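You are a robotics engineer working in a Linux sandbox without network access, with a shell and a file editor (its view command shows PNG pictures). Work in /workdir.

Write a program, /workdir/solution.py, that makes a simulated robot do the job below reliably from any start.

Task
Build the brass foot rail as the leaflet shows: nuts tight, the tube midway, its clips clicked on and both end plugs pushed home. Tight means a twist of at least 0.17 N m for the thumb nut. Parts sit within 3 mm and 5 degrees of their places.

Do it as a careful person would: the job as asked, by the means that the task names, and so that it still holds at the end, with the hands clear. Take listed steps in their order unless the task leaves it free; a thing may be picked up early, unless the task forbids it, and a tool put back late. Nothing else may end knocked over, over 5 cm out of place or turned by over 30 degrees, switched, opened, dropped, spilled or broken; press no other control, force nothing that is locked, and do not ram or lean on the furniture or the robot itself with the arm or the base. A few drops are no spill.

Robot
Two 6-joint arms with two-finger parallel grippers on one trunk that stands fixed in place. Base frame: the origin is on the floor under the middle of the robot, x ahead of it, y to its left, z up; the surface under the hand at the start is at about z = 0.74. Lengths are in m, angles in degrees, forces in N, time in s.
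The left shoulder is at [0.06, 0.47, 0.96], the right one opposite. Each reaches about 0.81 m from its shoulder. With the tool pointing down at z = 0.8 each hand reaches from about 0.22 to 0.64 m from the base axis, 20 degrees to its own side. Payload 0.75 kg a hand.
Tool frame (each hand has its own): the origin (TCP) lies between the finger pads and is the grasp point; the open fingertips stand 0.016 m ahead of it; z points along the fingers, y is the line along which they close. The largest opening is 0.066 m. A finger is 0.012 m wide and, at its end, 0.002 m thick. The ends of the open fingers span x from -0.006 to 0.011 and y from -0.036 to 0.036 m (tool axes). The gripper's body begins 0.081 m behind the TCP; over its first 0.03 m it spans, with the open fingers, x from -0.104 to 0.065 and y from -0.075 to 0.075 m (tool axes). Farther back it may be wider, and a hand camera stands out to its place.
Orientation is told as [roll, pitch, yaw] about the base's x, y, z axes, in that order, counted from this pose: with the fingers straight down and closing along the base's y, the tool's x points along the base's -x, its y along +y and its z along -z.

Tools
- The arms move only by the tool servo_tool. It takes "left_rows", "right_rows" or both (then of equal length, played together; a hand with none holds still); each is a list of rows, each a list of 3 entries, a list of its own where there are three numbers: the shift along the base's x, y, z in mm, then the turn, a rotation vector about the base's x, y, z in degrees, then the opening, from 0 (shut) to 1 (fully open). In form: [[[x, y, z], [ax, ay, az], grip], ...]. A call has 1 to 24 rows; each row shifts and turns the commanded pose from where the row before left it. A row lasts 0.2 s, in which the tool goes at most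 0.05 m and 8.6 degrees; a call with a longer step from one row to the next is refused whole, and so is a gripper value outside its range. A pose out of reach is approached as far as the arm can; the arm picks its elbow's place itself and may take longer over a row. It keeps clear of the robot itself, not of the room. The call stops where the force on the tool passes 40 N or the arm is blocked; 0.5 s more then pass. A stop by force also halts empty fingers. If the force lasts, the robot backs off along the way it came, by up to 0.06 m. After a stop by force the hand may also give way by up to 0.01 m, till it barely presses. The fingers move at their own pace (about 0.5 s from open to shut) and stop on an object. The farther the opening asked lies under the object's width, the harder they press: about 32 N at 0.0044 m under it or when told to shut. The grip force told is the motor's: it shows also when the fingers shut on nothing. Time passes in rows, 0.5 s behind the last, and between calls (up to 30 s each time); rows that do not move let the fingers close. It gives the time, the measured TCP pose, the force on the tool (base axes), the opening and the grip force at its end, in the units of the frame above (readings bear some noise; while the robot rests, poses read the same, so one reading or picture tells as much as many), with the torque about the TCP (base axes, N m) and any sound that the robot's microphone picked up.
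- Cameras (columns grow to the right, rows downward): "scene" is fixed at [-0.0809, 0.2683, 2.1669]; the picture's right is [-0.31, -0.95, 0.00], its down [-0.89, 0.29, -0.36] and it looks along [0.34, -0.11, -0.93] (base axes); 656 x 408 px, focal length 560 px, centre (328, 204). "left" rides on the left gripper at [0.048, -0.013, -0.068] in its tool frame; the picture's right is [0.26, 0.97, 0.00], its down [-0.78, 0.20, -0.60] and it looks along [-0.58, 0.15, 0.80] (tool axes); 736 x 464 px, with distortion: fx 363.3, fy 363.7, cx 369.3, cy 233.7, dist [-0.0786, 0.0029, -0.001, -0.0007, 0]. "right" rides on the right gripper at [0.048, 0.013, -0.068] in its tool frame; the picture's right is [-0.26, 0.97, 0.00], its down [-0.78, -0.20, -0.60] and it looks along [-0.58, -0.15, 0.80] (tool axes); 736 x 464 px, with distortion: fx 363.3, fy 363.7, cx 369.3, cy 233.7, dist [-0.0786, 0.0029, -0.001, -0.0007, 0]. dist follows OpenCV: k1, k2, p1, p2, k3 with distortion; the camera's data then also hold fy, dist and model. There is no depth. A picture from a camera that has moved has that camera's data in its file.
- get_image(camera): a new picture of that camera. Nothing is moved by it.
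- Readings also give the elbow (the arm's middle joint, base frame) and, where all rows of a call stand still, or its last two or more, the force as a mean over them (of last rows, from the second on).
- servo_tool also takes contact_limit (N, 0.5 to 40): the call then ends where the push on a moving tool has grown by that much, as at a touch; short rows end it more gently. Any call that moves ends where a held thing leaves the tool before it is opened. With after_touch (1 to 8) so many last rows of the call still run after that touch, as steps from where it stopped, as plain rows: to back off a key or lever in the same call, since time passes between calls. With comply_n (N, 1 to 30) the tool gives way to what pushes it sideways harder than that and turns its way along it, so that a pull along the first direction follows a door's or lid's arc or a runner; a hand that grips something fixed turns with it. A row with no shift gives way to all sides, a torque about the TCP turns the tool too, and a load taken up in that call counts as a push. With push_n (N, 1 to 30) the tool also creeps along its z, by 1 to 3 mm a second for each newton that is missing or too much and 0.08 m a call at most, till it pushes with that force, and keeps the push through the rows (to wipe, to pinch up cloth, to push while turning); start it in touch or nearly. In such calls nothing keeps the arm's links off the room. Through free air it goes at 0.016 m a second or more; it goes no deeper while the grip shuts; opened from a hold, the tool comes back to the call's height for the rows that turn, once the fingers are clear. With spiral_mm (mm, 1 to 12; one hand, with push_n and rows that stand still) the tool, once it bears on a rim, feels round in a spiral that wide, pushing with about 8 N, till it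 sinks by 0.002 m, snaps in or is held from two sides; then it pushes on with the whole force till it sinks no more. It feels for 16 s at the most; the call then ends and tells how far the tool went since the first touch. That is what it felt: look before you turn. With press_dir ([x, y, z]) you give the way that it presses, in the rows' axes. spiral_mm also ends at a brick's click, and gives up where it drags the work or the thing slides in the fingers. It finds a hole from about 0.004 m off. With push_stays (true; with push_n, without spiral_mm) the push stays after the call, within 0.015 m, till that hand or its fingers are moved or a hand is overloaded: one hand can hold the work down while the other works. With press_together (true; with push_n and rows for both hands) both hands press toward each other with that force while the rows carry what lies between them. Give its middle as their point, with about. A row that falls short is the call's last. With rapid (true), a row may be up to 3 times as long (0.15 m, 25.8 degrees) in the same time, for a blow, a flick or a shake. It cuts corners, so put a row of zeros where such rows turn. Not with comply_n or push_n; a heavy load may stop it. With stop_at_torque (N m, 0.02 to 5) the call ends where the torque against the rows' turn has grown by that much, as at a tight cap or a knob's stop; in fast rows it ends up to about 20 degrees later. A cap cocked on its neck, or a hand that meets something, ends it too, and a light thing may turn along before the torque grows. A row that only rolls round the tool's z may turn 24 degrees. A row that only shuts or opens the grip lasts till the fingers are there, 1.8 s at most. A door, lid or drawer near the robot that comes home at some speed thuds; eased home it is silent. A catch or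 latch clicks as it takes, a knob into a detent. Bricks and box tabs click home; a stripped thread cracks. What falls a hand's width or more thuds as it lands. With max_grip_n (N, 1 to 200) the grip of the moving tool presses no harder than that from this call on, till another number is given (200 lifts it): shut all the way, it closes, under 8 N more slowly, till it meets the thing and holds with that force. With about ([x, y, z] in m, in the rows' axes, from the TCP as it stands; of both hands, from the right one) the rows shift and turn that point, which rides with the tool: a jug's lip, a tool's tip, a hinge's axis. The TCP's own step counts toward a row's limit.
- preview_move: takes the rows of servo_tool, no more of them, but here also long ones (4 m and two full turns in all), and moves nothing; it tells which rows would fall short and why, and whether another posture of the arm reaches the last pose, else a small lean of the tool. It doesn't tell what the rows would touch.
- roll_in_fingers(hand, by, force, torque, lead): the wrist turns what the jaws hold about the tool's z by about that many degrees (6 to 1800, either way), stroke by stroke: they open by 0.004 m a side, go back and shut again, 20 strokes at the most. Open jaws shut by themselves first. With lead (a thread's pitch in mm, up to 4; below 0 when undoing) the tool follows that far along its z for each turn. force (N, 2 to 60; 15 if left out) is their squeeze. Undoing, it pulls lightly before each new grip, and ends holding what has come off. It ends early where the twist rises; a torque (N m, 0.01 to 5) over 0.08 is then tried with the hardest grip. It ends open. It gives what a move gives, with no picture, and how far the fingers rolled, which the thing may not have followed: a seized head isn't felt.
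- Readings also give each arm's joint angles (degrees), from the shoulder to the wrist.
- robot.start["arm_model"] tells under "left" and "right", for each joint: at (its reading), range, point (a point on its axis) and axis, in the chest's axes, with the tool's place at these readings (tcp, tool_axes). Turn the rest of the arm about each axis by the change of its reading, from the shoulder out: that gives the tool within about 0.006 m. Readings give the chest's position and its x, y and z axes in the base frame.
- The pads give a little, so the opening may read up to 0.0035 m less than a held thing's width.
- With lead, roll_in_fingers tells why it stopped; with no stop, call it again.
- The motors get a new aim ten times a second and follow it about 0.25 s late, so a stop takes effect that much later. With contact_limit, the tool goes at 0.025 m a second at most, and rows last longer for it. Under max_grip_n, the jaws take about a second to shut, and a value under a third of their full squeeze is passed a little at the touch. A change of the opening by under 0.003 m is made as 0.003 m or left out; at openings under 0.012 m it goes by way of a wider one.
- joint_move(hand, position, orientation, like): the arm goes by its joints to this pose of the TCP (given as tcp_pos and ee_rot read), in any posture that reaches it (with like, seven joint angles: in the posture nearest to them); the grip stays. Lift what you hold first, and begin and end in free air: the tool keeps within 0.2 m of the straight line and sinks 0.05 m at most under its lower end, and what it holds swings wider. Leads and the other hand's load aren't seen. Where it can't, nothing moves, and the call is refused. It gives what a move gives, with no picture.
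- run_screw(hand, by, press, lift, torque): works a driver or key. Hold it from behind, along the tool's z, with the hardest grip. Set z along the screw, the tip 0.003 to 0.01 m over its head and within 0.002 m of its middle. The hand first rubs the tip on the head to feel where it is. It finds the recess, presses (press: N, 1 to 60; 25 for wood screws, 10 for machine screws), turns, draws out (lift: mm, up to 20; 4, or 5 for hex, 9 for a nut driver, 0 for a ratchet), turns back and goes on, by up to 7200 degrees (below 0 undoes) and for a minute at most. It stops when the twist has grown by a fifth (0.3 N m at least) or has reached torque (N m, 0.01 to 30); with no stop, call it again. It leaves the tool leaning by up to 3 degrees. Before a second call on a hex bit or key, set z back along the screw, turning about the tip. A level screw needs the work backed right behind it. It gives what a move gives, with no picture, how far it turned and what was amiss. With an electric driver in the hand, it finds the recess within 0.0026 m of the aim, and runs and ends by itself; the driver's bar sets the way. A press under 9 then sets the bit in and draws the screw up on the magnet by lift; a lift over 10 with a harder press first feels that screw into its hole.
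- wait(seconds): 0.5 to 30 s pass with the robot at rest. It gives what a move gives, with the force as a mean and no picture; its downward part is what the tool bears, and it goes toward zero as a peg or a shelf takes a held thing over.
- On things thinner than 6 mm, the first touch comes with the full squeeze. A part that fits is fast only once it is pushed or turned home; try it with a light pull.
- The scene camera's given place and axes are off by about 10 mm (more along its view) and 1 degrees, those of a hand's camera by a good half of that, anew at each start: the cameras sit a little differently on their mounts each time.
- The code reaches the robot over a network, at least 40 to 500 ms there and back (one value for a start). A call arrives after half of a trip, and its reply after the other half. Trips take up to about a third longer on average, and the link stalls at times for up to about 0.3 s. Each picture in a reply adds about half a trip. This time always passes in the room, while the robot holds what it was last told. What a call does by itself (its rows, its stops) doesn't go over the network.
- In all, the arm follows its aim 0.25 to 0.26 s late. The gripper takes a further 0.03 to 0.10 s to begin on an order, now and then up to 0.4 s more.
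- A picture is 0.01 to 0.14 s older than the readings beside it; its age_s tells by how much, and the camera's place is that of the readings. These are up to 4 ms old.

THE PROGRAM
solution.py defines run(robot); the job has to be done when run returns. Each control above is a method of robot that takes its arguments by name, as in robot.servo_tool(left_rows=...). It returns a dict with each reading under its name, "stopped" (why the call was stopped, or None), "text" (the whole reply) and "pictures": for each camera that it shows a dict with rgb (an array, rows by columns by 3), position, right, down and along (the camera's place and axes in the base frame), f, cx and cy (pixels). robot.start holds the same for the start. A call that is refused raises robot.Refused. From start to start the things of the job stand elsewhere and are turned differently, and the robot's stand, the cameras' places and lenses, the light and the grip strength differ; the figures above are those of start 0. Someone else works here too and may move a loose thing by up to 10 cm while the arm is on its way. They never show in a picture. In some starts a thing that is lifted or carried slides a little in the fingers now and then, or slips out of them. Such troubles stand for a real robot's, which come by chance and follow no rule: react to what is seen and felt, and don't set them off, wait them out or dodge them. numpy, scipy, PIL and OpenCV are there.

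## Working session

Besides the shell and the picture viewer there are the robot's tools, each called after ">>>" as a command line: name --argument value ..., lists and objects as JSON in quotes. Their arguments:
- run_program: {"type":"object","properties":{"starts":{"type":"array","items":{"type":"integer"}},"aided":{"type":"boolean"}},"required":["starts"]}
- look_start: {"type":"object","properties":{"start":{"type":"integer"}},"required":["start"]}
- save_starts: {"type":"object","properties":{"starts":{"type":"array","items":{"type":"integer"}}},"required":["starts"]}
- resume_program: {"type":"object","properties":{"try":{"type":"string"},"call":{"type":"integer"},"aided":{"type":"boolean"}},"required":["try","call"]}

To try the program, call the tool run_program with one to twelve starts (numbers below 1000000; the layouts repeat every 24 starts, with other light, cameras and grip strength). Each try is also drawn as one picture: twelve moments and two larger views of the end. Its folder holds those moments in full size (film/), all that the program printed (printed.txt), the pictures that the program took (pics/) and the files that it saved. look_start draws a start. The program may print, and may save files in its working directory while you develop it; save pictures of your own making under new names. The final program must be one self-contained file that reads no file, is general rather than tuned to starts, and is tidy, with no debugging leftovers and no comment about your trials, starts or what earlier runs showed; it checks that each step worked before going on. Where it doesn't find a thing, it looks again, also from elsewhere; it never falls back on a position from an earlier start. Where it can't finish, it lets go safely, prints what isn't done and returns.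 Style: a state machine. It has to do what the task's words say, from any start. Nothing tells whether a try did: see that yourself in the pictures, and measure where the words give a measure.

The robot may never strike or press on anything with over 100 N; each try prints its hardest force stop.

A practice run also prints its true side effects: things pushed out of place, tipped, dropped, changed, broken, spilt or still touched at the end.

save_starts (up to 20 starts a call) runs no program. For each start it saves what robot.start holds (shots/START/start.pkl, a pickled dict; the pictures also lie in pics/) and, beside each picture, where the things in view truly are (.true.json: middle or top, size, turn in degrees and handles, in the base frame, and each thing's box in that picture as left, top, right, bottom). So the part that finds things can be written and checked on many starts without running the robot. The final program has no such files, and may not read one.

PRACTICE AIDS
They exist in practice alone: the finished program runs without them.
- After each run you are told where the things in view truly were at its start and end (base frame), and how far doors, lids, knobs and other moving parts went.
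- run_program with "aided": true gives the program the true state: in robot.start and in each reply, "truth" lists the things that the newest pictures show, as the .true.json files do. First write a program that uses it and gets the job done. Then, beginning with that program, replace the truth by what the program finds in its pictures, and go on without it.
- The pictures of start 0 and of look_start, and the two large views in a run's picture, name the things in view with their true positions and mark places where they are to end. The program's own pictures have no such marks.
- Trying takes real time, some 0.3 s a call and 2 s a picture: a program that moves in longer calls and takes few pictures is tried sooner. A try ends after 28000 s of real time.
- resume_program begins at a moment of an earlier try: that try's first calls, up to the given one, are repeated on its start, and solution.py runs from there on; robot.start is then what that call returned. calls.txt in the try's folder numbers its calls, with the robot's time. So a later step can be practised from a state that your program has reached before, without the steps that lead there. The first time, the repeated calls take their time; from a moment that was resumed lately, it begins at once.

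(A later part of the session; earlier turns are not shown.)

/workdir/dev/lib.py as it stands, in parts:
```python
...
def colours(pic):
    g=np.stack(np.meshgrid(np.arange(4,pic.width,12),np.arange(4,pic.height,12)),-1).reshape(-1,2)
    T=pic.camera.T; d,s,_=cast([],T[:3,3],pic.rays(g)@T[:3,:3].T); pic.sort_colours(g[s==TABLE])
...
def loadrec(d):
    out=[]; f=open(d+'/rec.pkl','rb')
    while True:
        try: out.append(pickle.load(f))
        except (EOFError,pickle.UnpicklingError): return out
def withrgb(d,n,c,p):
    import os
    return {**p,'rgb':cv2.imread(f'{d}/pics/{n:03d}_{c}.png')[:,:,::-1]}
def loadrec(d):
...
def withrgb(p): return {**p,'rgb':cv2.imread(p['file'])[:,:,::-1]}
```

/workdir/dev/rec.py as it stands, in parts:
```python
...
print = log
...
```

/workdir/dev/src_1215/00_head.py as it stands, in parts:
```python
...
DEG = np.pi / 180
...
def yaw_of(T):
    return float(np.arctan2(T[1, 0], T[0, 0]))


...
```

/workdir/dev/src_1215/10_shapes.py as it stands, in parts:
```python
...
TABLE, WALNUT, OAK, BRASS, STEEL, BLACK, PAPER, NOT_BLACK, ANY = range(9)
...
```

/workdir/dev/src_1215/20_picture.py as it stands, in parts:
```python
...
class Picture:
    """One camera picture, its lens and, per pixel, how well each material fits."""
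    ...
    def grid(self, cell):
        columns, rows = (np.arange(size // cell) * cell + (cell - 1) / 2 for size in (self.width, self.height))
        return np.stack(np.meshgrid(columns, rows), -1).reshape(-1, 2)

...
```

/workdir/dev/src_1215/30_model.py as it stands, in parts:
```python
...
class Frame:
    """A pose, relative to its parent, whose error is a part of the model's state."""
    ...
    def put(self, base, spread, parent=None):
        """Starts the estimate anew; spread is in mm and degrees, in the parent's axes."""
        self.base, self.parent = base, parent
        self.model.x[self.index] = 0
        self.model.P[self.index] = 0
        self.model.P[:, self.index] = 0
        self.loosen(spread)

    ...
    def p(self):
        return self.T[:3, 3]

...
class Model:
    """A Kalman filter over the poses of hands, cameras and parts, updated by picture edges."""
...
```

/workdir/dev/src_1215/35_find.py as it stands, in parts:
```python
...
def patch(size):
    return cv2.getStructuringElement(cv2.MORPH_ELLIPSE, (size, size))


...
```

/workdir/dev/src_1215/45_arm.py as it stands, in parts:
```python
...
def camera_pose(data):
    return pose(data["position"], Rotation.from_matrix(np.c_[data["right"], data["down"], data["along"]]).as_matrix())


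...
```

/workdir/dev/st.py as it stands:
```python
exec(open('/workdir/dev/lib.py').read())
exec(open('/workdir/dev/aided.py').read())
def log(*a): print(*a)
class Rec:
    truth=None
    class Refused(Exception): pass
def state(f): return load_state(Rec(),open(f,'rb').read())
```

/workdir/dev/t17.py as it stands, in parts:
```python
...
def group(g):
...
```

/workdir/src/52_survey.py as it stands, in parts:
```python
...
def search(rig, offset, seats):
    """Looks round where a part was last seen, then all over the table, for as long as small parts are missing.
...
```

```bash
cd /workdir && export OMP_NUM_THREADS=1 && cat > dev/t61.py <<'E'
exec(open('/workdir/dev/st.py').read())
import re,os
for d in sorted(glob.glob('runs/03[4-7]_start*')):
    R=[e for e in loadrec(d) if e[0]!='note']
    t=next((t for e in R for t in e[2].get('truth',[]) if t['name']=='leaflet'),None)
    ns=sorted(int(re.search(r'state_(\d+)',f).group(1)) for f in glob.glob(d+'/state_*.pkl'))
    out=[]
    for n in (ns[1],ns[min(6,len(ns)-1)],ns[-1]):
        try: job,st=state(f'{d}/state_{n}.pkl')
        except Exception as e: out.append(str(e)[:20]); continue
        lf=[b for b in job.rig.obstacles if b.kind=='leaflet']
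        if lf and t:
            lf=lf[0]; out.append((np.round((lf.p[:2]-t['centre'][:2])*1e3).tolist(),round((yaw_of(lf.T)/DEG-t['yaw']+90)%180-90)))
    sh=re.findall(r"'leaflet', ([\d.]+)",open(d+'/log.txt').read())
    print(d[5:],t and (t['centre'][:2],t['yaw']),sh,out)
E
python3 dev/t61.py
```

```text
034_start10 ([0.832, -0.111], -91.0) ['0.74'] [([3.0, 1.0], 0), ([4.0, 0.0], 0), ([4.0, 0.0], 0)]
034_start12 ([0.743, -0.05], -90.0) ['0.86'] [([1.0, -3.0], 0), ([1.0, -4.0], 0), ([2.0, 1.0], 0)]
034_start14 ([0.764, 0.067], -91.0) ['0.87'] [([4.0, -10.0], 0), ([4.0, -10.0], 0), ([5.0, -11.0], 0)]
034_start15 ([0.791, -0.009], -97.0) ['0.87'] [([-0.0, 4.0], 0), ([-0.0, 3.0], 0), ([-1.0, 3.0], 0)]
034_start16 ([0.748, 0.122], -88.0) ['0.86'] [([3.0, 0.0], 0), ([3.0, 0.0], 0), ([4.0, -0.0], 0)]
034_start17 ([0.774, 0.123], -98.0) ['0.69'] [([1.0, -0.0], 0), ([1.0, 0.0], 0), ([0.0, 0.0], 0)]
034_start18 ([0.785, -0.102], -78.0) ['0.86'] [([4.0, -2.0], -1), ([4.0, -3.0], -1), ([4.0, -2.0], 0)]
034_start19 ([0.851, 0.052], -78.0) ['0.86'] [([4.0, -1.0], 0), ([4.0, -1.0], 0), ([4.0, -1.0], 0)]
034_start3 ([0.744, 0.139], -92.0) ['0.86'] [([7.0, 12.0], 1), ([8.0, 12.0], 1), ([7.0, 11.0], 1)]
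034_start4 ([0.809, 0.07], -95.0) ['0.86'] [([-5.0, 2.0], 1), ([-5.0, 2.0], 1), ([-5.0, 2.0], 1)]
034_start6 ([0.821, 0.077], -94.0) ['0.71'] [([2.0, 4.0], 0), ([1.0, 3.0], 0), ([1.0, 2.0], 0)]
034_start8 ([0.748, 0.171], -82.0) ['0.87'] [([-2.0, 2.0], 0), ([-2.0, 2.0], 0), ([-1.0, 2.0], 0)]
035_start1 ([0.749, -0.065], -93.0) ['0.85'] [([-1.0, -5.0], -1), ([-1.0, -6.0], -1), ([-0.0, -6.0], -1)]
035_start11 ([0.755, 0.162], -89.0) ['0.86'] [([4.0, 16.0], 1), ([4.0, 16.0], 1), ([4.0, 16.0], 1)]
035_start12 ([0.743, -0.05], -90.0) ['0.86'] [([1.0, -3.0], 0), ([2.0, -3.0], 0), ([1.0, -4.0], 0)]
035_start13 ([0.772, 0.154], -96.0) ['0.86'] [([9.0, 1.0], 0), ([9.0, 0.0], 0), ([9.0, 0.0], 0)]
035_start17 ([0.774, 0.123], -98.0) ['0.69'] [([1.0, -1.0], 0), ([1.0, -1.0], 0), ([1.0, -1.0], 0)]
035_start20 ([0.728, 0.183], -88.0) ['0.8'] [([8.0, -3.0], 0), ([8.0, -3.0], 0), ([8.0, -3.0], 0)]
035_start21 ([0.76, 0.118], -95.0) ['0.5'] [([2.0, 1.0], 1), ([3.0, 1.0], 1), ([2.0, 1.0], 1)]
035_start22 ([0.787, 0.093], -86.0) ['0.84'] [([4.0, 4.0], 0), ([4.0, 4.0], 0), ([5.0, 4.0], 0)]
035_start23 ([0.749, 0.056], -85.0) ['0.83'] [([5.0, 4.0], -1), ([5.0, 4.0], -1), ([5.0, 4.0], 0)]
035_start6 ([0.821, 0.077], -94.0) ['0.69'] [([3.0, 4.0], 0), ([1.0, 3.0], 0), ([1.0, 3.0], 0)]
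035_start7 ([0.789, -0.07], -106.0) ['0.86'] [([16.0, 3.0], 0), ([16.0, 2.0], 0), ([17.0, 2.0], 0)]
035_start9 ([0.689, 0.015], -94.0) ['0.87'] [([1.0, -12.0], 0), ([0.0, -13.0], -1), ([0.0, -13.0], 0)]
036_start1 ([0.749, -0.065], -93.0) ['0.85'] [([-1.0, -6.0], -1), ([-2.0, -6.0], -1), ([-2.0, -6.0], -1)]
036_start11 ([0.755, 0.162], -89.0) ['0.86'] [([5.0, 16.0], 1), ([5.0, 17.0], 1), ([4.0, 15.0], 1)]
036_start12 ([0.743, -0.05], -90.0) ['0.86'] [([1.0, -2.0], 0), ([1.0, -3.0], 0), ([2.0, -3.0], 0)]
036_start13 ([0.772, 0.154], -96.0) ['0.86'] [([9.0, 0.0], 0), ([9.0, 1.0], 0), ([9.0, 0.0], 0)]
036_start17 ([0.774, 0.123], -98.0) ['0.69'] [([1.0, -0.0], 0), ([1.0, -0.0], 0), ([-1.0, -0.0], 0)]
036_start20 ([0.728, 0.183], -88.0) ['0.8'] [([8.0, -3.0], 0), ([8.0, -2.0], 0), ([8.0, -2.0], 0)]
036_start21 ([0.76, 0.118], -95.0) ['0.76'] [([2.0, 1.0], 0), ([2.0, 0.0], 0), ([-0.0, -1.0], 0)]
036_start22 ([0.787, 0.093], -86.0) ['0.84'] [([4.0, 4.0], 0), ([4.0, 4.0], 0), ([4.0, -2.0], 0)]
036_start23 ([0.749, 0.056], -85.0) ['0.83'] [([5.0, 2.0], -1), ([5.0, 2.0], -1), ([6.0, 4.0], -1)]
036_start6 ([0.821, 0.077], -94.0) ['0.81'] [([7.0, 7.0], 1), ([6.0, 7.0], 1), ([6.0, 6.0], 0)]
036_start7 ([0.789, -0.07], -106.0) ['0.86'] [([15.0, 3.0], 0), ([15.0, 3.0], 0), ([14.0, 4.0], 0)]
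036_start9 ([0.689, 0.015], -94.0) ['0.87'] [([0.0, -12.0], -1), ([0.0, -11.0], 0), ([1.0, -12.0], -1)]
037_start100 ([0.809, 0.07], -95.0) ['0.86'] [([1.0, 9.0], 1), ([2.0, 9.0], 1), ([2.0, 9.0], 1)]
037_start101 ([0.773, 0.031], -97.0) ['0.82'] [([-1.0, 5.0], 1), ([-1.0, 5.0], 1), ([-1.0, 4.0], 1)]
037_start106 ([0.832, -0.111], -91.0) ['0.86'] [([4.0, 4.0], 0), ([4.0, 4.0], 0), ([4.0, 4.0], 0)]
037_start113 ([0.774, 0.123], -98.0) ['0.81'] [([9.0, 1.0], 0), ([10.0, 1.0], 0), ([10.0, 2.0], 0)]
037_start115 ([0.851, 0.052], -78.0) ['0.86'] [([8.0, -0.0], 0), ([8.0, -0.0], 0), ([7.0, 0.0], 0)]
037_start116 ([0.728, 0.183], -88.0) ['0.8'] [([7.0, -2.0], -1), ([7.0, -2.0], 0), ([8.0, -2.0], -1)]
037_start117 ([0.76, 0.118], -94.0) ['0.86'] [([7.0, -8.0], -1), ([7.0, -8.0], -1), ([8.0, -9.0], -1)]
037_start118 ([0.787, 0.093], -86.0) ['0.86'] [([6.0, 5.0], 0), ([6.0, 5.0], 0), ([6.0, 5.0], 0)]
037_start119 ([0.749, 0.056], -85.0) ['0.44'] [([79.0, 86.0], 33), ([73.0, 86.0], 33), ([72.0, 84.0], 32)]
037_start120 ([0.778, 0.14], -100.0) ['0.81'] [([1.0, 9.0], 0), ([1.0, 9.0], 0), ([2.0, 9.0], 0)]
037_start121 ([0.749, -0.065], -93.0) ['0.86'] [([3.0, 1.0], 0), ([4.0, -1.0], 0), ([4.0, 0.0], 0)]
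037_start122 ([0.779, 0.119], -97.0) ['0.86'] [([-0.0, 17.0], 1), ([1.0, 16.0], 1), ([1.0, 16.0], 1)]
```

```bash
cd /workdir && export OMP_NUM_THREADS=1 && cat src/90_job.py; cat dev/t28.py | head -60
```

```text
# ---------------------------------------------------------------- the job

class Job:
    """The state machine: each state is a method that gives the name of the next one."""

    def __init__(self, robot):
        self.rig, self.places, self.place, self.leg = Rig(robot), [], None, None
        self.clearings, self.relays, self.setbacks, self.most_done = 0, 0, 0, 0

    def places_of(self, kind):
        return [place for place in self.places if place.kind == kind]

    def find_board(self):
        rig = self.rig
        calibrate_cameras(rig)
        for _ in range(3):
            find_from_above(rig, unseen(rig))
            if not unseen(rig):
                break
            park(rig, *rig.arms)
        if rig.board is None:
            raise Trouble("the board can't be seen")
        survey(rig)
        for tube in rig.loose("tube"):
            rig.obstacles.append(Part(rig.model, "tube rests"))
            rig.obstacles[-1].put(flat_pose(*tube.p[:2], TABLE_Z, yaw_of(tube.T)), [0] * 6)
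        self.places = lay_out(rig)
        return "find_parts"

    def find_parts(self):
        rig = self.rig
        if "tube" in missing(rig):
            park(rig, *rig.arms)
            find_from_above(rig, ["tube"])
        empty = [(place, place.at(0.7 * place.short)) for place in self.places if place.part is None]
        search(rig, 20 * np.sin(self.setbacks), [(place.kind, T) for place, T in empty])
        for place, T in empty:
            for part in [part for part in rig.loose(place.kind) if apart(place.kind, part.T, T) < 6 * MM][:1]:
                place.fill(part)
        return "clear"

    def clear(self):
        move = plan_clearing(self.rig, self.places) if self.clearings < 16 else None
        if move is None:
            return "choose"
        self.clearings += 1
        log('clearing', type(move).__name__, move.part.kind, move.part.p, move.arm.name, round(move.cost, 1))
        if isinstance(move, Drag):
            draw_nearer(self.rig, move)
            return "find_parts"
        self.leg = move
        grasp(self.rig, move)
        put_down(self.rig, move.arm, move.rest)
        return "clear"

    def clips_on(self):
        return sum(place.finished for place in self.places_of("clip"))

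    def choose(self):
        if self.clips_on() > self.rig.clicks:
            for place in self.places_of("clip"):
                place.finished, place.tries = False, 0
        self.leg = None
        for place in self.places:
            self.place = place
            if place.part is None:
                return "lay" if place.kind == "tube" else "fetch"
            if place.kind in ("nut", "clip") and not place.finished and place.tries < 5:
                return "tighten" if place.kind == "nut" else "snap"
        return "leave" if all(place.finished for place in self.places_of("plug")) else "press"

    def fetch(self):
        rig, place = self.rig, self.place
        if place.kind == "plug":
            view_ends(rig, place.host)
            check_tube(rig, place.host, 10)
        self.leg = leg = plan_leg(rig, place)
        if leg is None:
            for part in rig.loose(place.kind):
                part.sure = False
            rig.dropped.add(place.kind)
            raise Trouble(f"no {place.kind} can be picked up")
        log('leg', place.kind, leg.part.p, leg.arm.name, leg.hold.lean, round(leg.hold.width * 1e3), round(leg.cost, 1), None if leg.rest is None else leg.rest[:3, 3])
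        grasp(rig, leg)
        if leg.rest is None:
            return "insert"
        put_down(rig, leg.arm, leg.rest)
        self.relays += 1
        if self.relays % 5 == 0:
            raise Trouble(f"the {place.kind} gets no nearer to its place")
        return "fetch" if leg.part in rig.parts else "find_parts"

    def insert(self):
        fit(self.rig, next(arm for arm in self.rig.arms if arm.held), self.place)
        return "choose"

    def tighten(self):
        self.place.tries += 1
        tighten_nut(self.rig, self.place)
        self.place.finished = True
        return "choose"

    def snap(self):
        self.place.tries += 1
        press_clip(self.rig, self.place)
        if self.rig.clicks <= self.clips_on():
            raise Trouble("the clip did not click")
        self.place.finished = True
        return "choose"

    def lay(self):
        if not self.rig.ready("tube"):
            raise Trouble("the tube can't be seen")
        lay_tube(self.rig, self.place)
        return "choose"

    def press(self):
        press_plugs(self.rig, self.places_of("tube")[0], self.places_of("plug"))
        return "inspect"

    def inspect(self):
        rig, tube, plugs = self.rig, self.places_of("tube")[0], self.places_of("plug")
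        view_ends(rig, tube)
        off = check_tube(rig, tube)
        seams = [check_place(rig, arm, place) for arm, place in zip((rig.right, rig.left), plugs)]
        tube.finished = abs(off) < 1.5 * MM
        for place in plugs:
            place.finished = tube.finished and max(seams) < 1.5 * MM
        if not plugs[0].finished:
            raise Trouble("the tube is not midway, or a plug is not home")
        return "choose"

    def recover(self):
        for arm in self.rig.arms:
            arm.adrift = True
        free_hands(self.rig, self.setbacks % 3 > 0)
        return "find_parts" if self.places else "find_board"

    def leave(self):
        free_hands(self.rig, False)
        park(self.rig, *self.rig.arms)
        return None

    def step(self, state):
        """Runs one state; after too many setbacks with no gain the job is given up."""
        done = sum((place.part is not None) + place.finished for place in self.places)
        if done > self.most_done:
            self.most_done, self.relays, self.setbacks = done, 0, 0
        try:
            return getattr(self, state)()
        except Exception as trouble:
            if not isinstance(trouble, Trouble): log('Traceback', __import__('traceback').format_exc())
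            print(f"{state}: {trouble}")
            if self.leg is not None:
                self.rig.failed.append((self.leg.arm, self.leg.hold.lean, self.leg.hold.width))
            self.leg, self.setbacks = None, self.setbacks + 1
            return "recover" if self.setbacks < 9 else "leave" if self.setbacks < 12 else None

    def report(self):
        left = [place.kind for place in self.places if not place.finished] if self.places else list(KIT)
        print("not done: " + ", ".join(left) if left else "the foot rail is built")


def free_hands(rig, with_choice):
    """Draws the hands back from whatever they are at, and sets down what they hold: on a chosen spot, or just below."""
    for arm in rig.arms:
        if arm.held is None:
            if rig.room().finger_gap(arm.T, arm.width) < 0.015:
                rig.glide(arm, backed(arm.T, 0.05), push=0 * EZ)
        elif with_choice and arm.held.kind != "tube":
            rig.glide(arm, shifted(arm.T, EZ * 0.02), push=0 * EZ)
            put_aside(rig, arm)
        else:
            let_go(rig)


def run(robot):
    job, state = Job(robot), "find_board"
    while state:
        state = job.step(state)
    job.report()
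exec(open('/workdir/dev/pics.py').read())
U=np.repeat([MM,DEG],3); V='-v' in sys.argv
truth_near=lambda *a:""
def log(*a):
    if V: print(*a)
def report(rig):
    T=[t for t in rig.truth.values() if t['name'] in KIND]; tb=[t for t in T if t['name']=='brass tube'][0]
    out=f'board {(rig.board.p[:2]-np.array(tb["centre"][:2])-[.18,0])*1e3} {yaw_of(rig.board.T)/DEG:.1f} |'; used=set(); E=[]
    for t in T:
        P=[p for p in rig.parts if p.kind==KIND[t['name']] and norm(p.p[:2]-t['centre'][:2])<.03]
        if not P: out+=f' MISSING {t["name"]} {t["centre"]}'; continue
        p=min(P,key=lambda p:norm(p.p[:2]-t['centre'][:2])); used.add(p); dy=(yaw_of(p.T)-yaw_of(truepose(t))+np.pi/2)%np.pi-np.pi/2
        E.append(np.r_[(p.p[:2]-t['centre'][:2])*1e3,0 if p.kind in ROUND else dy/DEG])
    E=np.array(E); out+=f' mean {E.mean(0)} max {np.abs(E-E.mean(0)).max(0)}'
    for p in rig.loose():
        if p not in used: out+=f' EXTRA {p.kind} {p.p} {p.merit:.2f} {p.sure}'
        elif not p.sure: out+=f' UNSURE {p.kind} {p.merit:.2f}'
    for p in rig.obstacles[1:]:
        t=[t for t in rig.truth.values() if t['name']=='leaflet']
        if t: out+=f' leaflet {(p.p[:2]-t[0]["centre"][:2])*1e3}'
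    return out
for s in [a for a in sys.argv[1:] if a[0]!='-']:
    t0=time.time(); rb=Still(f'runs/028_start{s}'); rig=Rig(rb); rig.truth={}; P=[]
    for n,a,r in rb.R:
        for t in r.get('truth',()): rig.truth[tuple(t['centre'])]=t
        if n=='get_image': P.append((last,a['camera'],r['pictures'][a['camera']]))
        elif 'refused' not in r: last=r
    rests=[(k,lying(k,rise=.012*(k=='tube'))) for k in KIT]
    def pic(k):
        r,c,rb.next=P[k]; rig.take(r); return rig.picture(getattr(rig,c))
    for k in (5,6):
        p=pic(k); a=p.camera.parent; log('fingers',a.name,np.round(list(rig.measure(p,a.fingers).values()),2),rig.model.x[a.camera.index]/U)
    rb.next=P[0][2]; find_from_above(rig,["board","tube","leaflet"])
    for k in (9,10,15,16,13,14,11,12,5,6,7,8):
        p=pic(k); log(k,p.camera.parent.name); observe(rig,p)
    print(s,report(rig),round(time.time()-t0))
```

```bash
cd /workdir && export OMP_NUM_THREADS=1 && cat src/20_picture.py | head -120
```

```text
# ---------------------------------------------------------------- pictures

def step_up(x, low, high):
    return np.clip((x - low) / (high - low), 0, 1)


class Picture:
    """One camera picture, its lens and, per pixel, how well each material fits."""

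    def __init__(self, data, camera):
        self.camera = camera
        self.rgb = data["rgb"].astype(np.float32)
        self.height, self.width = self.rgb.shape[:2]
        self.focal = np.array([data["f"], data.get("fy", data["f"])], float)
        self.centre = np.array([data["cx"], data["cy"]], float) - 0.5
        self.dist = np.asarray(data.get("dist", np.zeros(5)), float)
        self.material, self.shadow, self.edges = None, None, {}

    def project(self, points):
        """Pixels of points in the camera's frame; far outside for points out of view."""
        z = np.maximum(points[:, 2], 1e-4)
        x, y = points[:, 0] / z, points[:, 1] / z
        k1, k2, p1, p2, k3 = self.dist
        r2 = np.minimum(x * x + y * y, 2.5)
        gain = 1 + r2 * (k1 + r2 * (k2 + r2 * k3))
        return np.c_[x * gain + 2 * p1 * x * y + p2 * (r2 + 2 * x * x),
                     y * gain + 2 * p2 * x * y + p1 * (r2 + 2 * y * y)] * self.focal + self.centre

    def rays(self, pixels):
        flat = (np.asarray(pixels, float).reshape(-1, 1, 2) - self.centre) / self.focal
        flat = cv2.undistortPoints(flat, np.eye(3), self.dist)[:, 0]
        return unit(np.c_[flat, np.ones(len(flat))])

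    def grid(self, cell):
        columns, rows = (np.arange(size // cell) * cell + (cell - 1) / 2 for size in (self.width, self.height))
        return np.stack(np.meshgrid(columns, rows), -1).reshape(-1, 2)

    def inside(self, pixels, margin=0):
        return ((pixels >= margin) & (pixels <= np.array([self.width, self.height]) - 1 - margin)).all(-1)

    def sort_colours(self, on_table):
        """Tells the materials by their hue against that of the table, seen at these pixels."""
        smooth = cv2.GaussianBlur(self.rgb, (0, 0), 0.9)
        level = np.log(smooth + 6)
        light, red, yellow = level.mean(2), level[..., 0] - level[..., 1], level[..., 1] - level[..., 2]
        u, v = on_table.astype(int).T
        seen = np.c_[light[v, u], red[v, u], yellow[v, u]]
        wood = (seen[:, 0] > 4.0) & (seen[:, 2] > 0.09) & (seen[:, 2] < 0.45)
        usual = np.array([4.7, 0.15, 0.24])
        if wood.sum() > 20:
            usual = np.median(seen[wood], 0)
            usual = np.median(seen[wood & (np.abs(seen[:, 2] - usual[2]) <= 0.07)].tolist() + [usual], 0)
        light, red, yellow = (level - np.float32(base) for level, base in zip((light, red, yellow), usual))
        glare = step_up(smooth[..., 0], 225, 245) * step_up(-red, 0.0, 0.05)
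        self.shadow = shadow = step_up(-light, 0.7, 1.2)
        table = np.maximum(step_up(-np.hypot(red, yellow), -0.13, -0.07), 0.7 * shadow)
        walnut = np.maximum(step_up(-yellow, 0.06, 0.13) * step_up(-light, -0.1, 0.2) * step_up(red, -0.1, -0.04),
                            0.7 * shadow)
        oak = step_up(yellow + red, 0.08, 0.16) * step_up(-yellow, -0.5, -0.35) * step_up(red, 0.0, 0.05) * (1 - 0.7 * shadow)
        brass = np.maximum(step_up(yellow, 0.07, 0.16) * (1 - 0.3 * shadow), glare)
        steel = step_up(-red, 0.03, 0.07) * step_up(-yellow, 0.09, 0.16) * step_up(light, -1.1, -0.7)
        black = step_up(-light, 0.2, 0.6) * step_up(-yellow, 0.03, 0.12)
        paper = step_up(light, 0.08, 0.22) * step_up(-yellow, 0.08, 0.15)
        self.material = np.stack([(255 * m).astype(np.uint8)
                                  for m in (table, walnut, oak, brass, steel, black, paper, 1 - black, np.ones_like(light))])

    def share(self, layer, pixels, maps=None):
        """How well each pixel fits the material given for it, or its value in a layer of other maps."""
        u = np.clip(pixels[..., 0] + 0.5, 0, self.width - 1).astype(int)
        v = np.clip(pixels[..., 1] + 0.5, 0, self.height - 1).astype(int)
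        return (self.material if maps is None else maps)[layer, v, u] * np.float32(1 / 255)

    def edge_maps(self, pace):
        """For eight directions across an edge, how clear an edge lies within half a pace of each pixel."""
        size = 2 * int(pace / 2) + 1
        if not self.edges:
            smooth = cv2.GaussianBlur(self.rgb, (0, 0), 0.8)
            slopes = [cv2.Sobel(smooth, -1, *axis, scale=0.25) for axis in ((1, 0), (0, 1))]
            mix = np.float32([[1 / 3, 1, 0.58], [1 / 3, -1, 0.58], [1 / 3, 0, -1.15]])
            u, v = (slope @ mix for slope in slopes)
            uu, uv, vv = ((a * b) @ np.ones(3, np.float32) for a, b in ((u, u), (u, v), (v, v)))
            strength = np.sqrt(np.hypot(uu - vv, 2 * uv))
            clear = np.tanh(np.maximum(strength - 2.5, 0) / (6 + 0.08 * (smooth @ mix[:, 0])))
            clear *= step_up(strength / (cv2.dilate(strength, np.ones((5, 5), np.uint8)) + 1e-3), 0.4, 0.8)
            direction = np.arctan2(2 * uv, uu - vv)
            self.edges[1] = np.array([(255 * clear * step_up(np.cos(direction - np.float32(k * np.pi / 4)), 0.3, 0.85)).astype(np.uint8)
                                      for k in range(8)])
        if size not in self.edges:
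            self.edges[size] = np.array([cv2.dilate(m, np.ones((size, size), np.uint8)) for m in self.edges[1]])
        return self.edges[size]

    def edges_across(self, outline, reach):
        """The best few colour edges along each outline normal: offsets and their merits."""
        offsets = np.arange(-reach - 1.5, reach + 1.6, 0.5)
        normal = outline.normal[:, None]
        line = outline.pixels[:, None] + offsets[None, :, None] * normal
        along = normal[..., ::-1] * [1, -1]
        colour = sum(cv2.remap(self.rgb, (line + k * along).astype(np.float32), None, cv2.INTER_LINEAR,
                               borderMode=cv2.BORDER_REPLICATE) for k in (-1.5, -0.5, 0.5, 1.5)) / 4
        change = colour[:, 4:] - colour[:, :-4]
        grey = change.mean(2)
        strength = np.sqrt(grey ** 2 + 2 * ((change - grey[..., None]) ** 2).sum(2))
        before, middle, after = strength[:, :-2], strength[:, 1:-1], strength[:, 2:]
        line, level = line[:, 3:-3], colour[:, 3:-3].mean(2)
        merit = np.tanh(np.maximum(middle - 2.5, 0) / (6 + 0.08 * level))
        merit *= (middle >= before) & (middle > after) & self.inside(line, 2)
        merit *= 0.25 + 0.75 * self.share(outline.inner[:, None], line - 2.2 * normal)
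        merit *= 0.25 + 0.75 * self.share(outline.outer[:, None], line + 2.2 * normal)
        exact = offsets[3:-3] + 0.25 * (after - before) / np.maximum(2 * middle - before - after, 1e-6)
        best = np.argsort(-merit, 1)[:, :6]
        return np.take_along_axis(exact, best, 1), np.take_along_axis(merit, best, 1)
```

```bash
cd /workdir && export OMP_NUM_THREADS=1 && cat dev/pics.py | head -30; cat > dev/t62.py <<'E'
exec(open('/workdir/dev/st.py').read())
ims=[]
for d in sys.argv[1:]:
    R=[e for e in loadrec('runs/'+d) if e[0]!='note']
    p=withrgb([e for e in R if e[0]=='get_image' and e[1]['camera']=='scene'][0][2]['pictures']['scene'])
    m=Model(); cam=Frame(m); cam.put(camera_pose(p),[1]*6); pic=Picture(p,cam); colours(pic)
    c=pic.material*np.float32(1/255)
    robot = cv2.morphologyEx(((c[STEEL] > 0.5) & (c[PAPER] < 0.3)).astype(np.float32), cv2.MORPH_OPEN, patch(9))
    ev=cv2.morphologyEx(c[PAPER], cv2.MORPH_CLOSE, patch(15))
    ims+=[p['rgb'][:,:,::-1].copy(),(np.dstack([robot,ev,c[PAPER]])*255).astype(np.uint8)]
grid(ims,2)
E
python3 dev/t62.py 037_start119 035_start21 034_start17
```

```text
exec(open('/workdir/dev/lib.py').read())
class Still:
    """replays the pictures of a run: for rig,arm,picture in frames(dir)"""
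    def __init__(s,d): s.R=[e for e in loadrec(d) if e[0]!='note']; st=dict(s.R[0][2]); s.start=st; s.next=None
    def get_image(s,camera): return {'pictures':{camera:withrgb(s.next)}}
def frames(d,want=lambda k,c:True):
    rb=Still(d); rig=Rig(rb); k=0; rig.truth={}
    for n,a,r in rb.R:
        for t in r.get('truth',()): rig.truth[tuple(t['centre'])]=t
    for n,a,r in rb.R[1:]:
        if n=='get_image':
            c=a['camera']; rb.next=r['pictures'][c]; arm=None if c=='scene' else getattr(rig,c)
            if want(k,c): yield rig,k,arm,rig.picture(arm)
            k+=1
        elif 'refused' not in r: rig.take(r)
```

View /workdir/v/a.png

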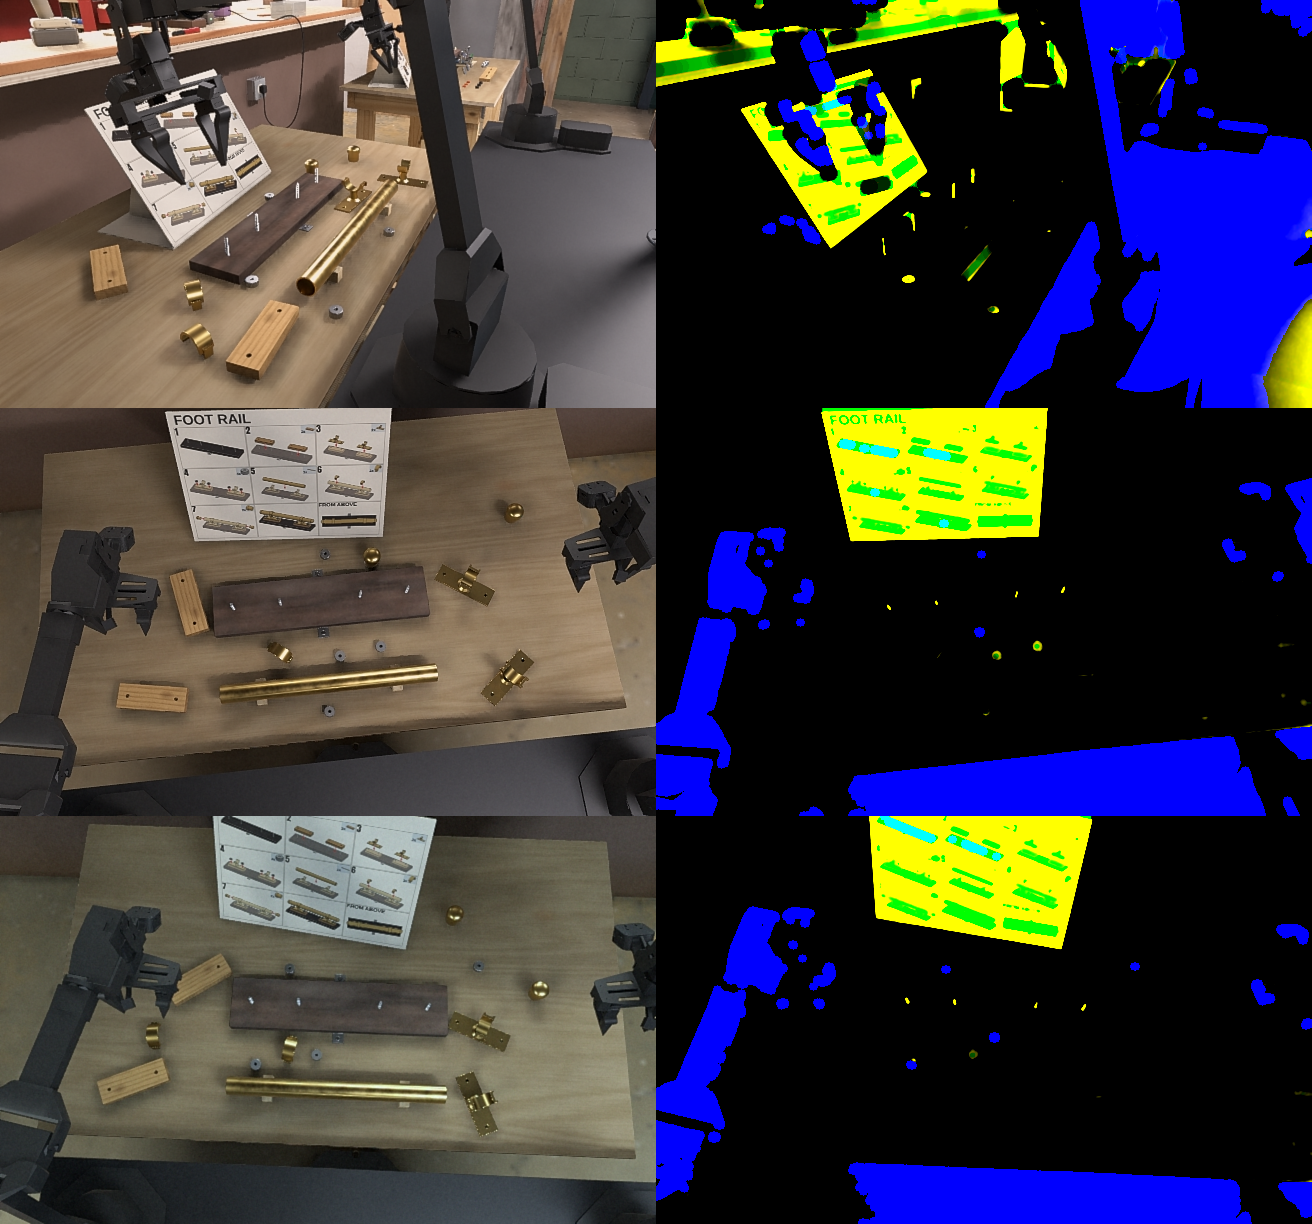

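```bash
cd /workdir && python3 - <<'E'
import glob,json,re
seen={}
for f in sorted(glob.glob('runs/*_start*/pics/000_scene.json')+glob.glob('shots/*/pics/000_scene.json')):
    s=int(re.search(r'(?:_start|shots/)(\d+)',f).group(1))
    if s in seen: continue
    d=json.load(open(f)); seen[s]=d
for s in sorted(seen):
    d=seen[s]; print(s,[round(v,2) for v in d['position']],[round(v,2) for v in d['along']],round(d['f']),end=' | ' if s%2==0 else '\n')
E
ls shots | tr '\n' ' '
```

```text
0 [-0.08, 0.27, 2.17] [0.34, -0.11, -0.93] 560 | 1 [-0.03, -0.11, 2.16] [0.31, 0.02, -0.95] 560
2 [0.02, -0.24, 2.16] [0.27, 0.2, -0.94] 560 | 3 [0.18, 0.05, 1.91] [0.26, -0.03, -0.97] 560
4 [0.07, 0.12, 1.87] [0.33, -0.12, -0.94] 441 | 5 [0.22, 0.19, 1.91] [0.13, -0.13, -0.98] 411
6 [0.26, 0.06, 1.86] [0.21, -0.08, -0.98] 560 | 7 [0.14, -0.12, 1.91] [0.33, 0.02, -0.94] 556
8 [0.17, 0.13, 1.92] [0.27, -0.08, -0.96] 501 | 9 [0.13, -0.0, 1.89] [0.19, 0.0, -0.98] 548
10 [0.09, 0.05, 1.96] [0.36, -0.09, -0.93] 560 | 11 [0.1, -0.01, 1.83] [0.26, 0.13, -0.96] 458
12 [0.15, 0.02, 1.86] [0.21, -0.13, -0.97] 366 | 13 [0.03, 0.15, 2.15] [0.33, -0.03, -0.94] 560
14 [0.06, 0.29, 1.84] [0.35, -0.19, -0.92] 433 | 15 [0.08, 0.35, 2.17] [0.24, -0.23, -0.94] 555
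16 [0.0, -0.16, 1.89] [0.37, 0.14, -0.92] 550 | 17 [0.19, 0.07, 1.89] [0.26, 0.01, -0.97] 551
18 [0.21, -0.19, 1.91] [0.2, 0.02, -0.98] 560 | 19 [0.31, -0.09, 1.86] [0.15, 0.06, -0.99] 490
20 [0.1, 0.25, 1.84] [0.34, -0.12, -0.93] 553 | 21 [0.19, 0.08, 1.91] [0.25, -0.02, -0.97] 560
22 [-0.03, -0.67, 1.95] [0.32, 0.54, -0.78] 560 | 23 [0.02, -0.38, 1.65] [0.39, 0.45, -0.8] 537
24 [0.19, 0.19, 1.89] [0.26, -0.1, -0.96] 512 | 25 [0.04, -0.15, 1.8] [0.35, 0.09, -0.93] 546
28 [-0.02, -0.23, 2.21] [0.34, 0.17, -0.93] 560 | 31 [0.0, -0.15, 2.23] [0.33, 0.08, -0.94] 560
34 [0.07, -0.43, 2.19] [0.28, 0.27, -0.92] 560 | 35 [0.21, 0.1, 1.87] [0.18, 0.0, -0.98] 560
36 [-0.09, -0.26, 2.16] [0.35, 0.11, -0.93] 560 | 37 [0.12, 0.25, 1.8] [0.34, -0.19, -0.92] 513
42 [0.1, -0.48, 2.2] [0.21, 0.2, -0.96] 545 | 43 [0.36, -0.37, 1.8] [0.05, 0.25, -0.97] 378
46 [-0.11, -0.45, 1.6] [0.53, 0.49, -0.69] 556 | 47 [0.21, -0.0, 1.83] [0.15, 0.03, -0.99] 441
100 [0.02, 0.33, 2.19] [0.32, -0.24, -0.92] 548 | 101 [-0.04, -0.3, 2.17] [0.31, 0.22, -0.92] 560
106 [0.2, 0.23, 1.9] [0.27, -0.26, -0.93] 405 | 113 [0.07, -0.45, 1.68] [0.4, 0.45, -0.8] 560
115 [0.13, -0.01, 2.18] [0.23, -0.04, -0.97] 560
116 [0.02, 0.31, 2.18] [0.29, -0.15, -0.94] 560 | 117 [-0.12, 0.05, 2.18] [0.38, 0.01, -0.92] 560
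118 [0.05, -0.09, 2.22] [0.25, 0.1, -0.96] 560 | 119 [0.05, 0.85, 1.23] [0.37, -0.82, -0.45] 465
120 [0.11, -0.16, 1.85] [0.34, 0.18, -0.92] 521 | 121 [0.05, 0.02, 2.18] [0.23, -0.06, -0.97] 560
122 [-0.07, -0.01, 2.17] [0.33, 0.05, -0.94] 560 | 0 1 10 11 12 13 14 15 16 17 18 19 2 20 21 22 23 3 4 5 6 7 8 9 
```

```bash
cd /workdir && grep -n "" runs/037_start122/log.txt | sed -n '/== fetch plug11/,$p' | grep -v "trial\|option\|search" | cut -c1-220 | head -70
```

```text
624:== fetch plug11 call 858 clock 1638 cpu 130 n 170
625:  check tube [0.5877477888287841, 0.5942008390635753] [-0.11  0.49 -0.6 ] 0.08056073421398557 [([0.509, 0.07, 0.832], -21.0, 90, [0.813, 0.851])]
626:leg plug [ 0.46 -0.35  0.74] right 0 38 0.4 None
627:  approach plug right 0.82 [-0.19 -0.07 -0.03  0.   -0.01  0.  ]
628:  at [ 0.   -0.32  0.16  0.03  0.35 -0.23]
629:  width 0.0364 [-0.01 -0.51 -0.07 -0.05  0.23 -0.23]
632:  hold plug 0.55 [ 0.47 -0.08 -0.36  0.03 -0.28  0.01] width 0.0364
633:== insert plug11 call 869 clock 1653 cpu 132 n 170
637:  hold plug 0.35 [ 0.25 -0.05  0.01  0.04  0.05  0.01] width 0.0364
640:  hold plug 0.38 [ 0.12 -0.02 -0.01  0.03  0.1  -0.01] width 0.0364
641:  settled [  1.01 -30.27   0.04   0.23   0.22  -0.09]
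642:  entered [ -0.46 -18.67   0.4    0.16   0.26  -0.09]
645:  hold plug 0.44 [-0.03 -0.    0.    0.02  0.02 -0.03] width 0.0364
646:  miss [ 0.43  0.44 18.39] 0.13229606706740846 want 18.7
647:  home [ 0.2  -7.81  0.46  0.07  0.05 -0.13]
648:  check plug [('board', 0.64), ('tube', 0.42), ('block', 0.65), ('bracket', 0.54), ('plug', 0.61), ('clip', 0.34), ('nut', 0.65)] [-1.18  0.36  8.95] 0.3531220296771755
649:== fetch plug12 call 885 clock 1674 cpu 134 n 170
650:  check tube [0.6163303359097501, 0.6359563919530808] [-0.06  0.44 -0.46] 0.16125077164345802 [([0.509, 0.07, 0.832], -4.0, 90, [0.813, 0.851])]
651:fetch: no plug can be picked up
652:== recover plug12 call 888 clock 1678 cpu 135 n 170
653:== find_parts plug12 call 888 clock 1678 cpu 135 n 170
667:  new plug 3 0.5 [594.82 -64.47 758.28] [ 0.12 -0.98  0.15] [([0.588, -0.076, 0.758], -18.0, 82, [0.732, 0.785])]
668:== clear plug12 call 896 clock 1691 cpu 140 n 176
669:== fetch plug12 call 896 clock 1691 cpu 141 n 176
670:  check tube [0.639436001359432, 0.6171399488328024] [-0.04  0.38 -0.48] 0.2702772673804112 [([0.509, 0.07, 0.832], -4.0, 90, [0.813, 0.851])]
671:fetch: no plug can be picked up
672:== recover plug12 call 899 clock 1697 cpu 142 n 176
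673:== find_parts plug12 call 899 clock 1697 cpu 142 n 176
689:  new plug 3 0.52 [594.84 -64.37 758.07] [ 0.12 -0.98  0.15] [([0.588, -0.076, 0.758], -18.0, 82, [0.732, 0.785])]
690:== clear plug12 call 907 clock 1710 cpu 148 n 176
691:== fetch plug12 call 907 clock 1710 cpu 148 n 176
692:  check tube [0.6240766181726651, 0.6208520261427377] [-0.16  0.38 -0.38] 0.29787744317873893 [([0.509, 0.07, 0.832], -4.0, 90, [0.813, 0.851])]
693:fetch: no plug can be picked up
694:== recover plug12 call 910 clock 1717 cpu 150 n 176
695:== find_parts plug12 call 910 clock 1717 cpu 150 n 176
709:  new plug 3 0.52 [594.74 -64.65 758.27] [ 0.12 -0.98  0.16] [([0.588, -0.076, 0.758], -18.0, 82, [0.732, 0.785])]
710:== clear plug12 call 918 clock 1730 cpu 155 n 176
711:== fetch plug12 call 918 clock 1730 cpu 156 n 176
712:  check tube [0.6330676436179898, 0.6190140945371125] [-0.13  0.41 -0.35] 0.3054304584857778 [([0.509, 0.07, 0.832], -4.0, 90, [0.813, 0.851])]
713:fetch: no plug can be picked up
714:== recover plug12 call 921 clock 1737 cpu 157 n 176
715:== find_parts plug12 call 921 clock 1737 cpu 157 n 176
729:  new plug 3 0.53 [594.47 -65.05 759.46] [ 0.12 -0.98  0.15] [([0.588, -0.076, 0.758], -18.0, 82, [0.732, 0.785])]
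730:== clear plug12 call 929 clock 1749 cpu 162 n 176
731:== fetch plug12 call 929 clock 1749 cpu 163 n 176
732:  check tube [0.6403476583551975, 0.6238519852806103] [-0.25  0.41 -0.26] 0.29490257750066334 [([0.509, 0.07, 0.832], -4.0, 90, [0.813, 0.851])]
733:fetch: no plug can be picked up
734:== recover plug12 call 932 clock 1756 cpu 165 n 176
735:== find_parts plug12 call 932 clock 1756 cpu 165 n 176
749:  new plug 3 0.5 [594.54 -64.91 759.36] [ 0.12 -0.98  0.15] [([0.588, -0.076, 0.758], -18.0, 82, [0.732, 0.785])]
750:== clear plug12 call 940 clock 1769 cpu 170 n 176
751:== fetch plug12 call 940 clock 1769 cpu 170 n 176
752:  check tube [0.6285158801393349, 0.6156442990879996] [-0.14  0.33 -0.33] 0.3193168341934438 [([0.509, 0.07, 0.832], -4.0, 90, [0.813, 0.851])]
753:fetch: no plug can be picked up
754:== recover plug12 call 943 clock 1775 cpu 172 n 176
755:== find_parts plug12 call 943 clock 1775 cpu 172 n 176
769:  new plug 3 0.52 [594.76 -64.75 758.27] [ 0.12 -0.98  0.16] [([0.588, -0.076, 0.758], -18.0, 82, [0.732, 0.785])]
770:== clear plug12 call 951 clock 1788 cpu 177 n 176
771:== fetch plug12 call 951 clock 1788 cpu 177 n 176
772:  check tube [0.6285103180386588, 0.6500551822536738] [-0.16  0.42 -0.3 ] 0.3220309789708689 [([0.509, 0.07, 0.832], -4.0, 90, [0.813, 0.851])]
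773:fetch: no plug can be picked up
774:== recover plug12 call 954 clock 1794 cpu 179 n 176
775:== find_parts plug12 call 954 clock 1794 cpu 179 n 176
791:  new plug 3 0.51 [594.74 -64.76 758.25] [ 0.11 -0.98  0.16] [([0.588, -0.076, 0.758], -18.0, 82, [0.732, 0.785])]
792:== clear plug12 call 962 clock 1808 cpu 185 n 176
793:== fetch plug12 call 962 clock 1808 cpu 185 n 176
794:  check tube [0.6344874862091665, 0.6097509340937286] [-0.11  0.43 -0.34] 0.314964832704767 [([0.509, 0.07, 0.832], -4.0, 90, [0.813, 0.851])]
795:fetch: no plug can be picked up
796:== recover plug12 call 965 clock 1815 cpu 187 n 176
797:== find_parts plug12 call 965 clock 1815 cpu 187 n 176
```

>>> save_starts --starts '[1000,1001,1002,1003,1004,1005,1006,1007,1008,1009,1010,1011,1012,1013,1014,1015,1016,1017,1018,1019]'

```text
shots/1000: start.pkl, pics/000_scene.true.json, pics/000_right.true.json, pics/000_left.true.json
shots/1001: start.pkl, pics/000_scene.true.json, pics/000_right.true.json, pics/000_left.true.json
shots/1002: start.pkl, pics/000_scene.true.json, pics/000_right.true.json, pics/000_left.true.json
shots/1003: start.pkl, pics/000_scene.true.json, pics/000_right.true.json, pics/000_left.true.json
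shots/1004: start.pkl, pics/000_scene.true.json, pics/000_right.true.json, pics/000_left.true.json
shots/1005: start.pkl, pics/000_scene.true.json, pics/000_right.true.json, pics/000_left.true.json
shots/1006: start.pkl, pics/000_scene.true.json, pics/000_right.true.json, pics/000_left.true.json
shots/1007: start.pkl, pics/000_scene.true.json, pics/000_right.true.json, pics/000_left.true.json
shots/1008: start.pkl, pics/000_scene.true.json, pics/000_right.true.json, pics/000_left.true.json
shots/1009: start.pkl, pics/000_scene.true.json, pics/000_right.true.json, pics/000_left.true.json
shots/1010: start.pkl, pics/000_scene.true.json, pics/000_right.true.json, pics/000_left.true.json
shots/1011: start.pkl, pics/000_scene.true.json, pics/000_right.true.json, pics/000_left.true.json
shots/1012: start.pkl, pics/000_scene.true.json, pics/000_right.true.json, pics/000_left.true.json
shots/1013: start.pkl, pics/000_scene.true.json, pics/000_right.true.json, pics/000_left.true.json
shots/1014: start.pkl, pics/000_scene.true.json, pics/000_right.true.json, pics/000_left.true.json
shots/1015: start.pkl, pics/000_scene.true.json, pics/000_right.true.json, pics/000_left.true.json
shots/1016: start.pkl, pics/000_scene.true.json, pics/000_right.true.json, pics/000_left.true.json
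shots/1017: start.pkl, pics/000_scene.true.json, pics/000_right.true.json, pics/000_left.true.json
shots/1018: start.pkl, pics/000_scene.true.json, pics/000_right.true.json, pics/000_left.true.json
shots/1019: start.pkl, pics/000_scene.true.json, pics/000_right.true.json, pics/000_left.true.json
```

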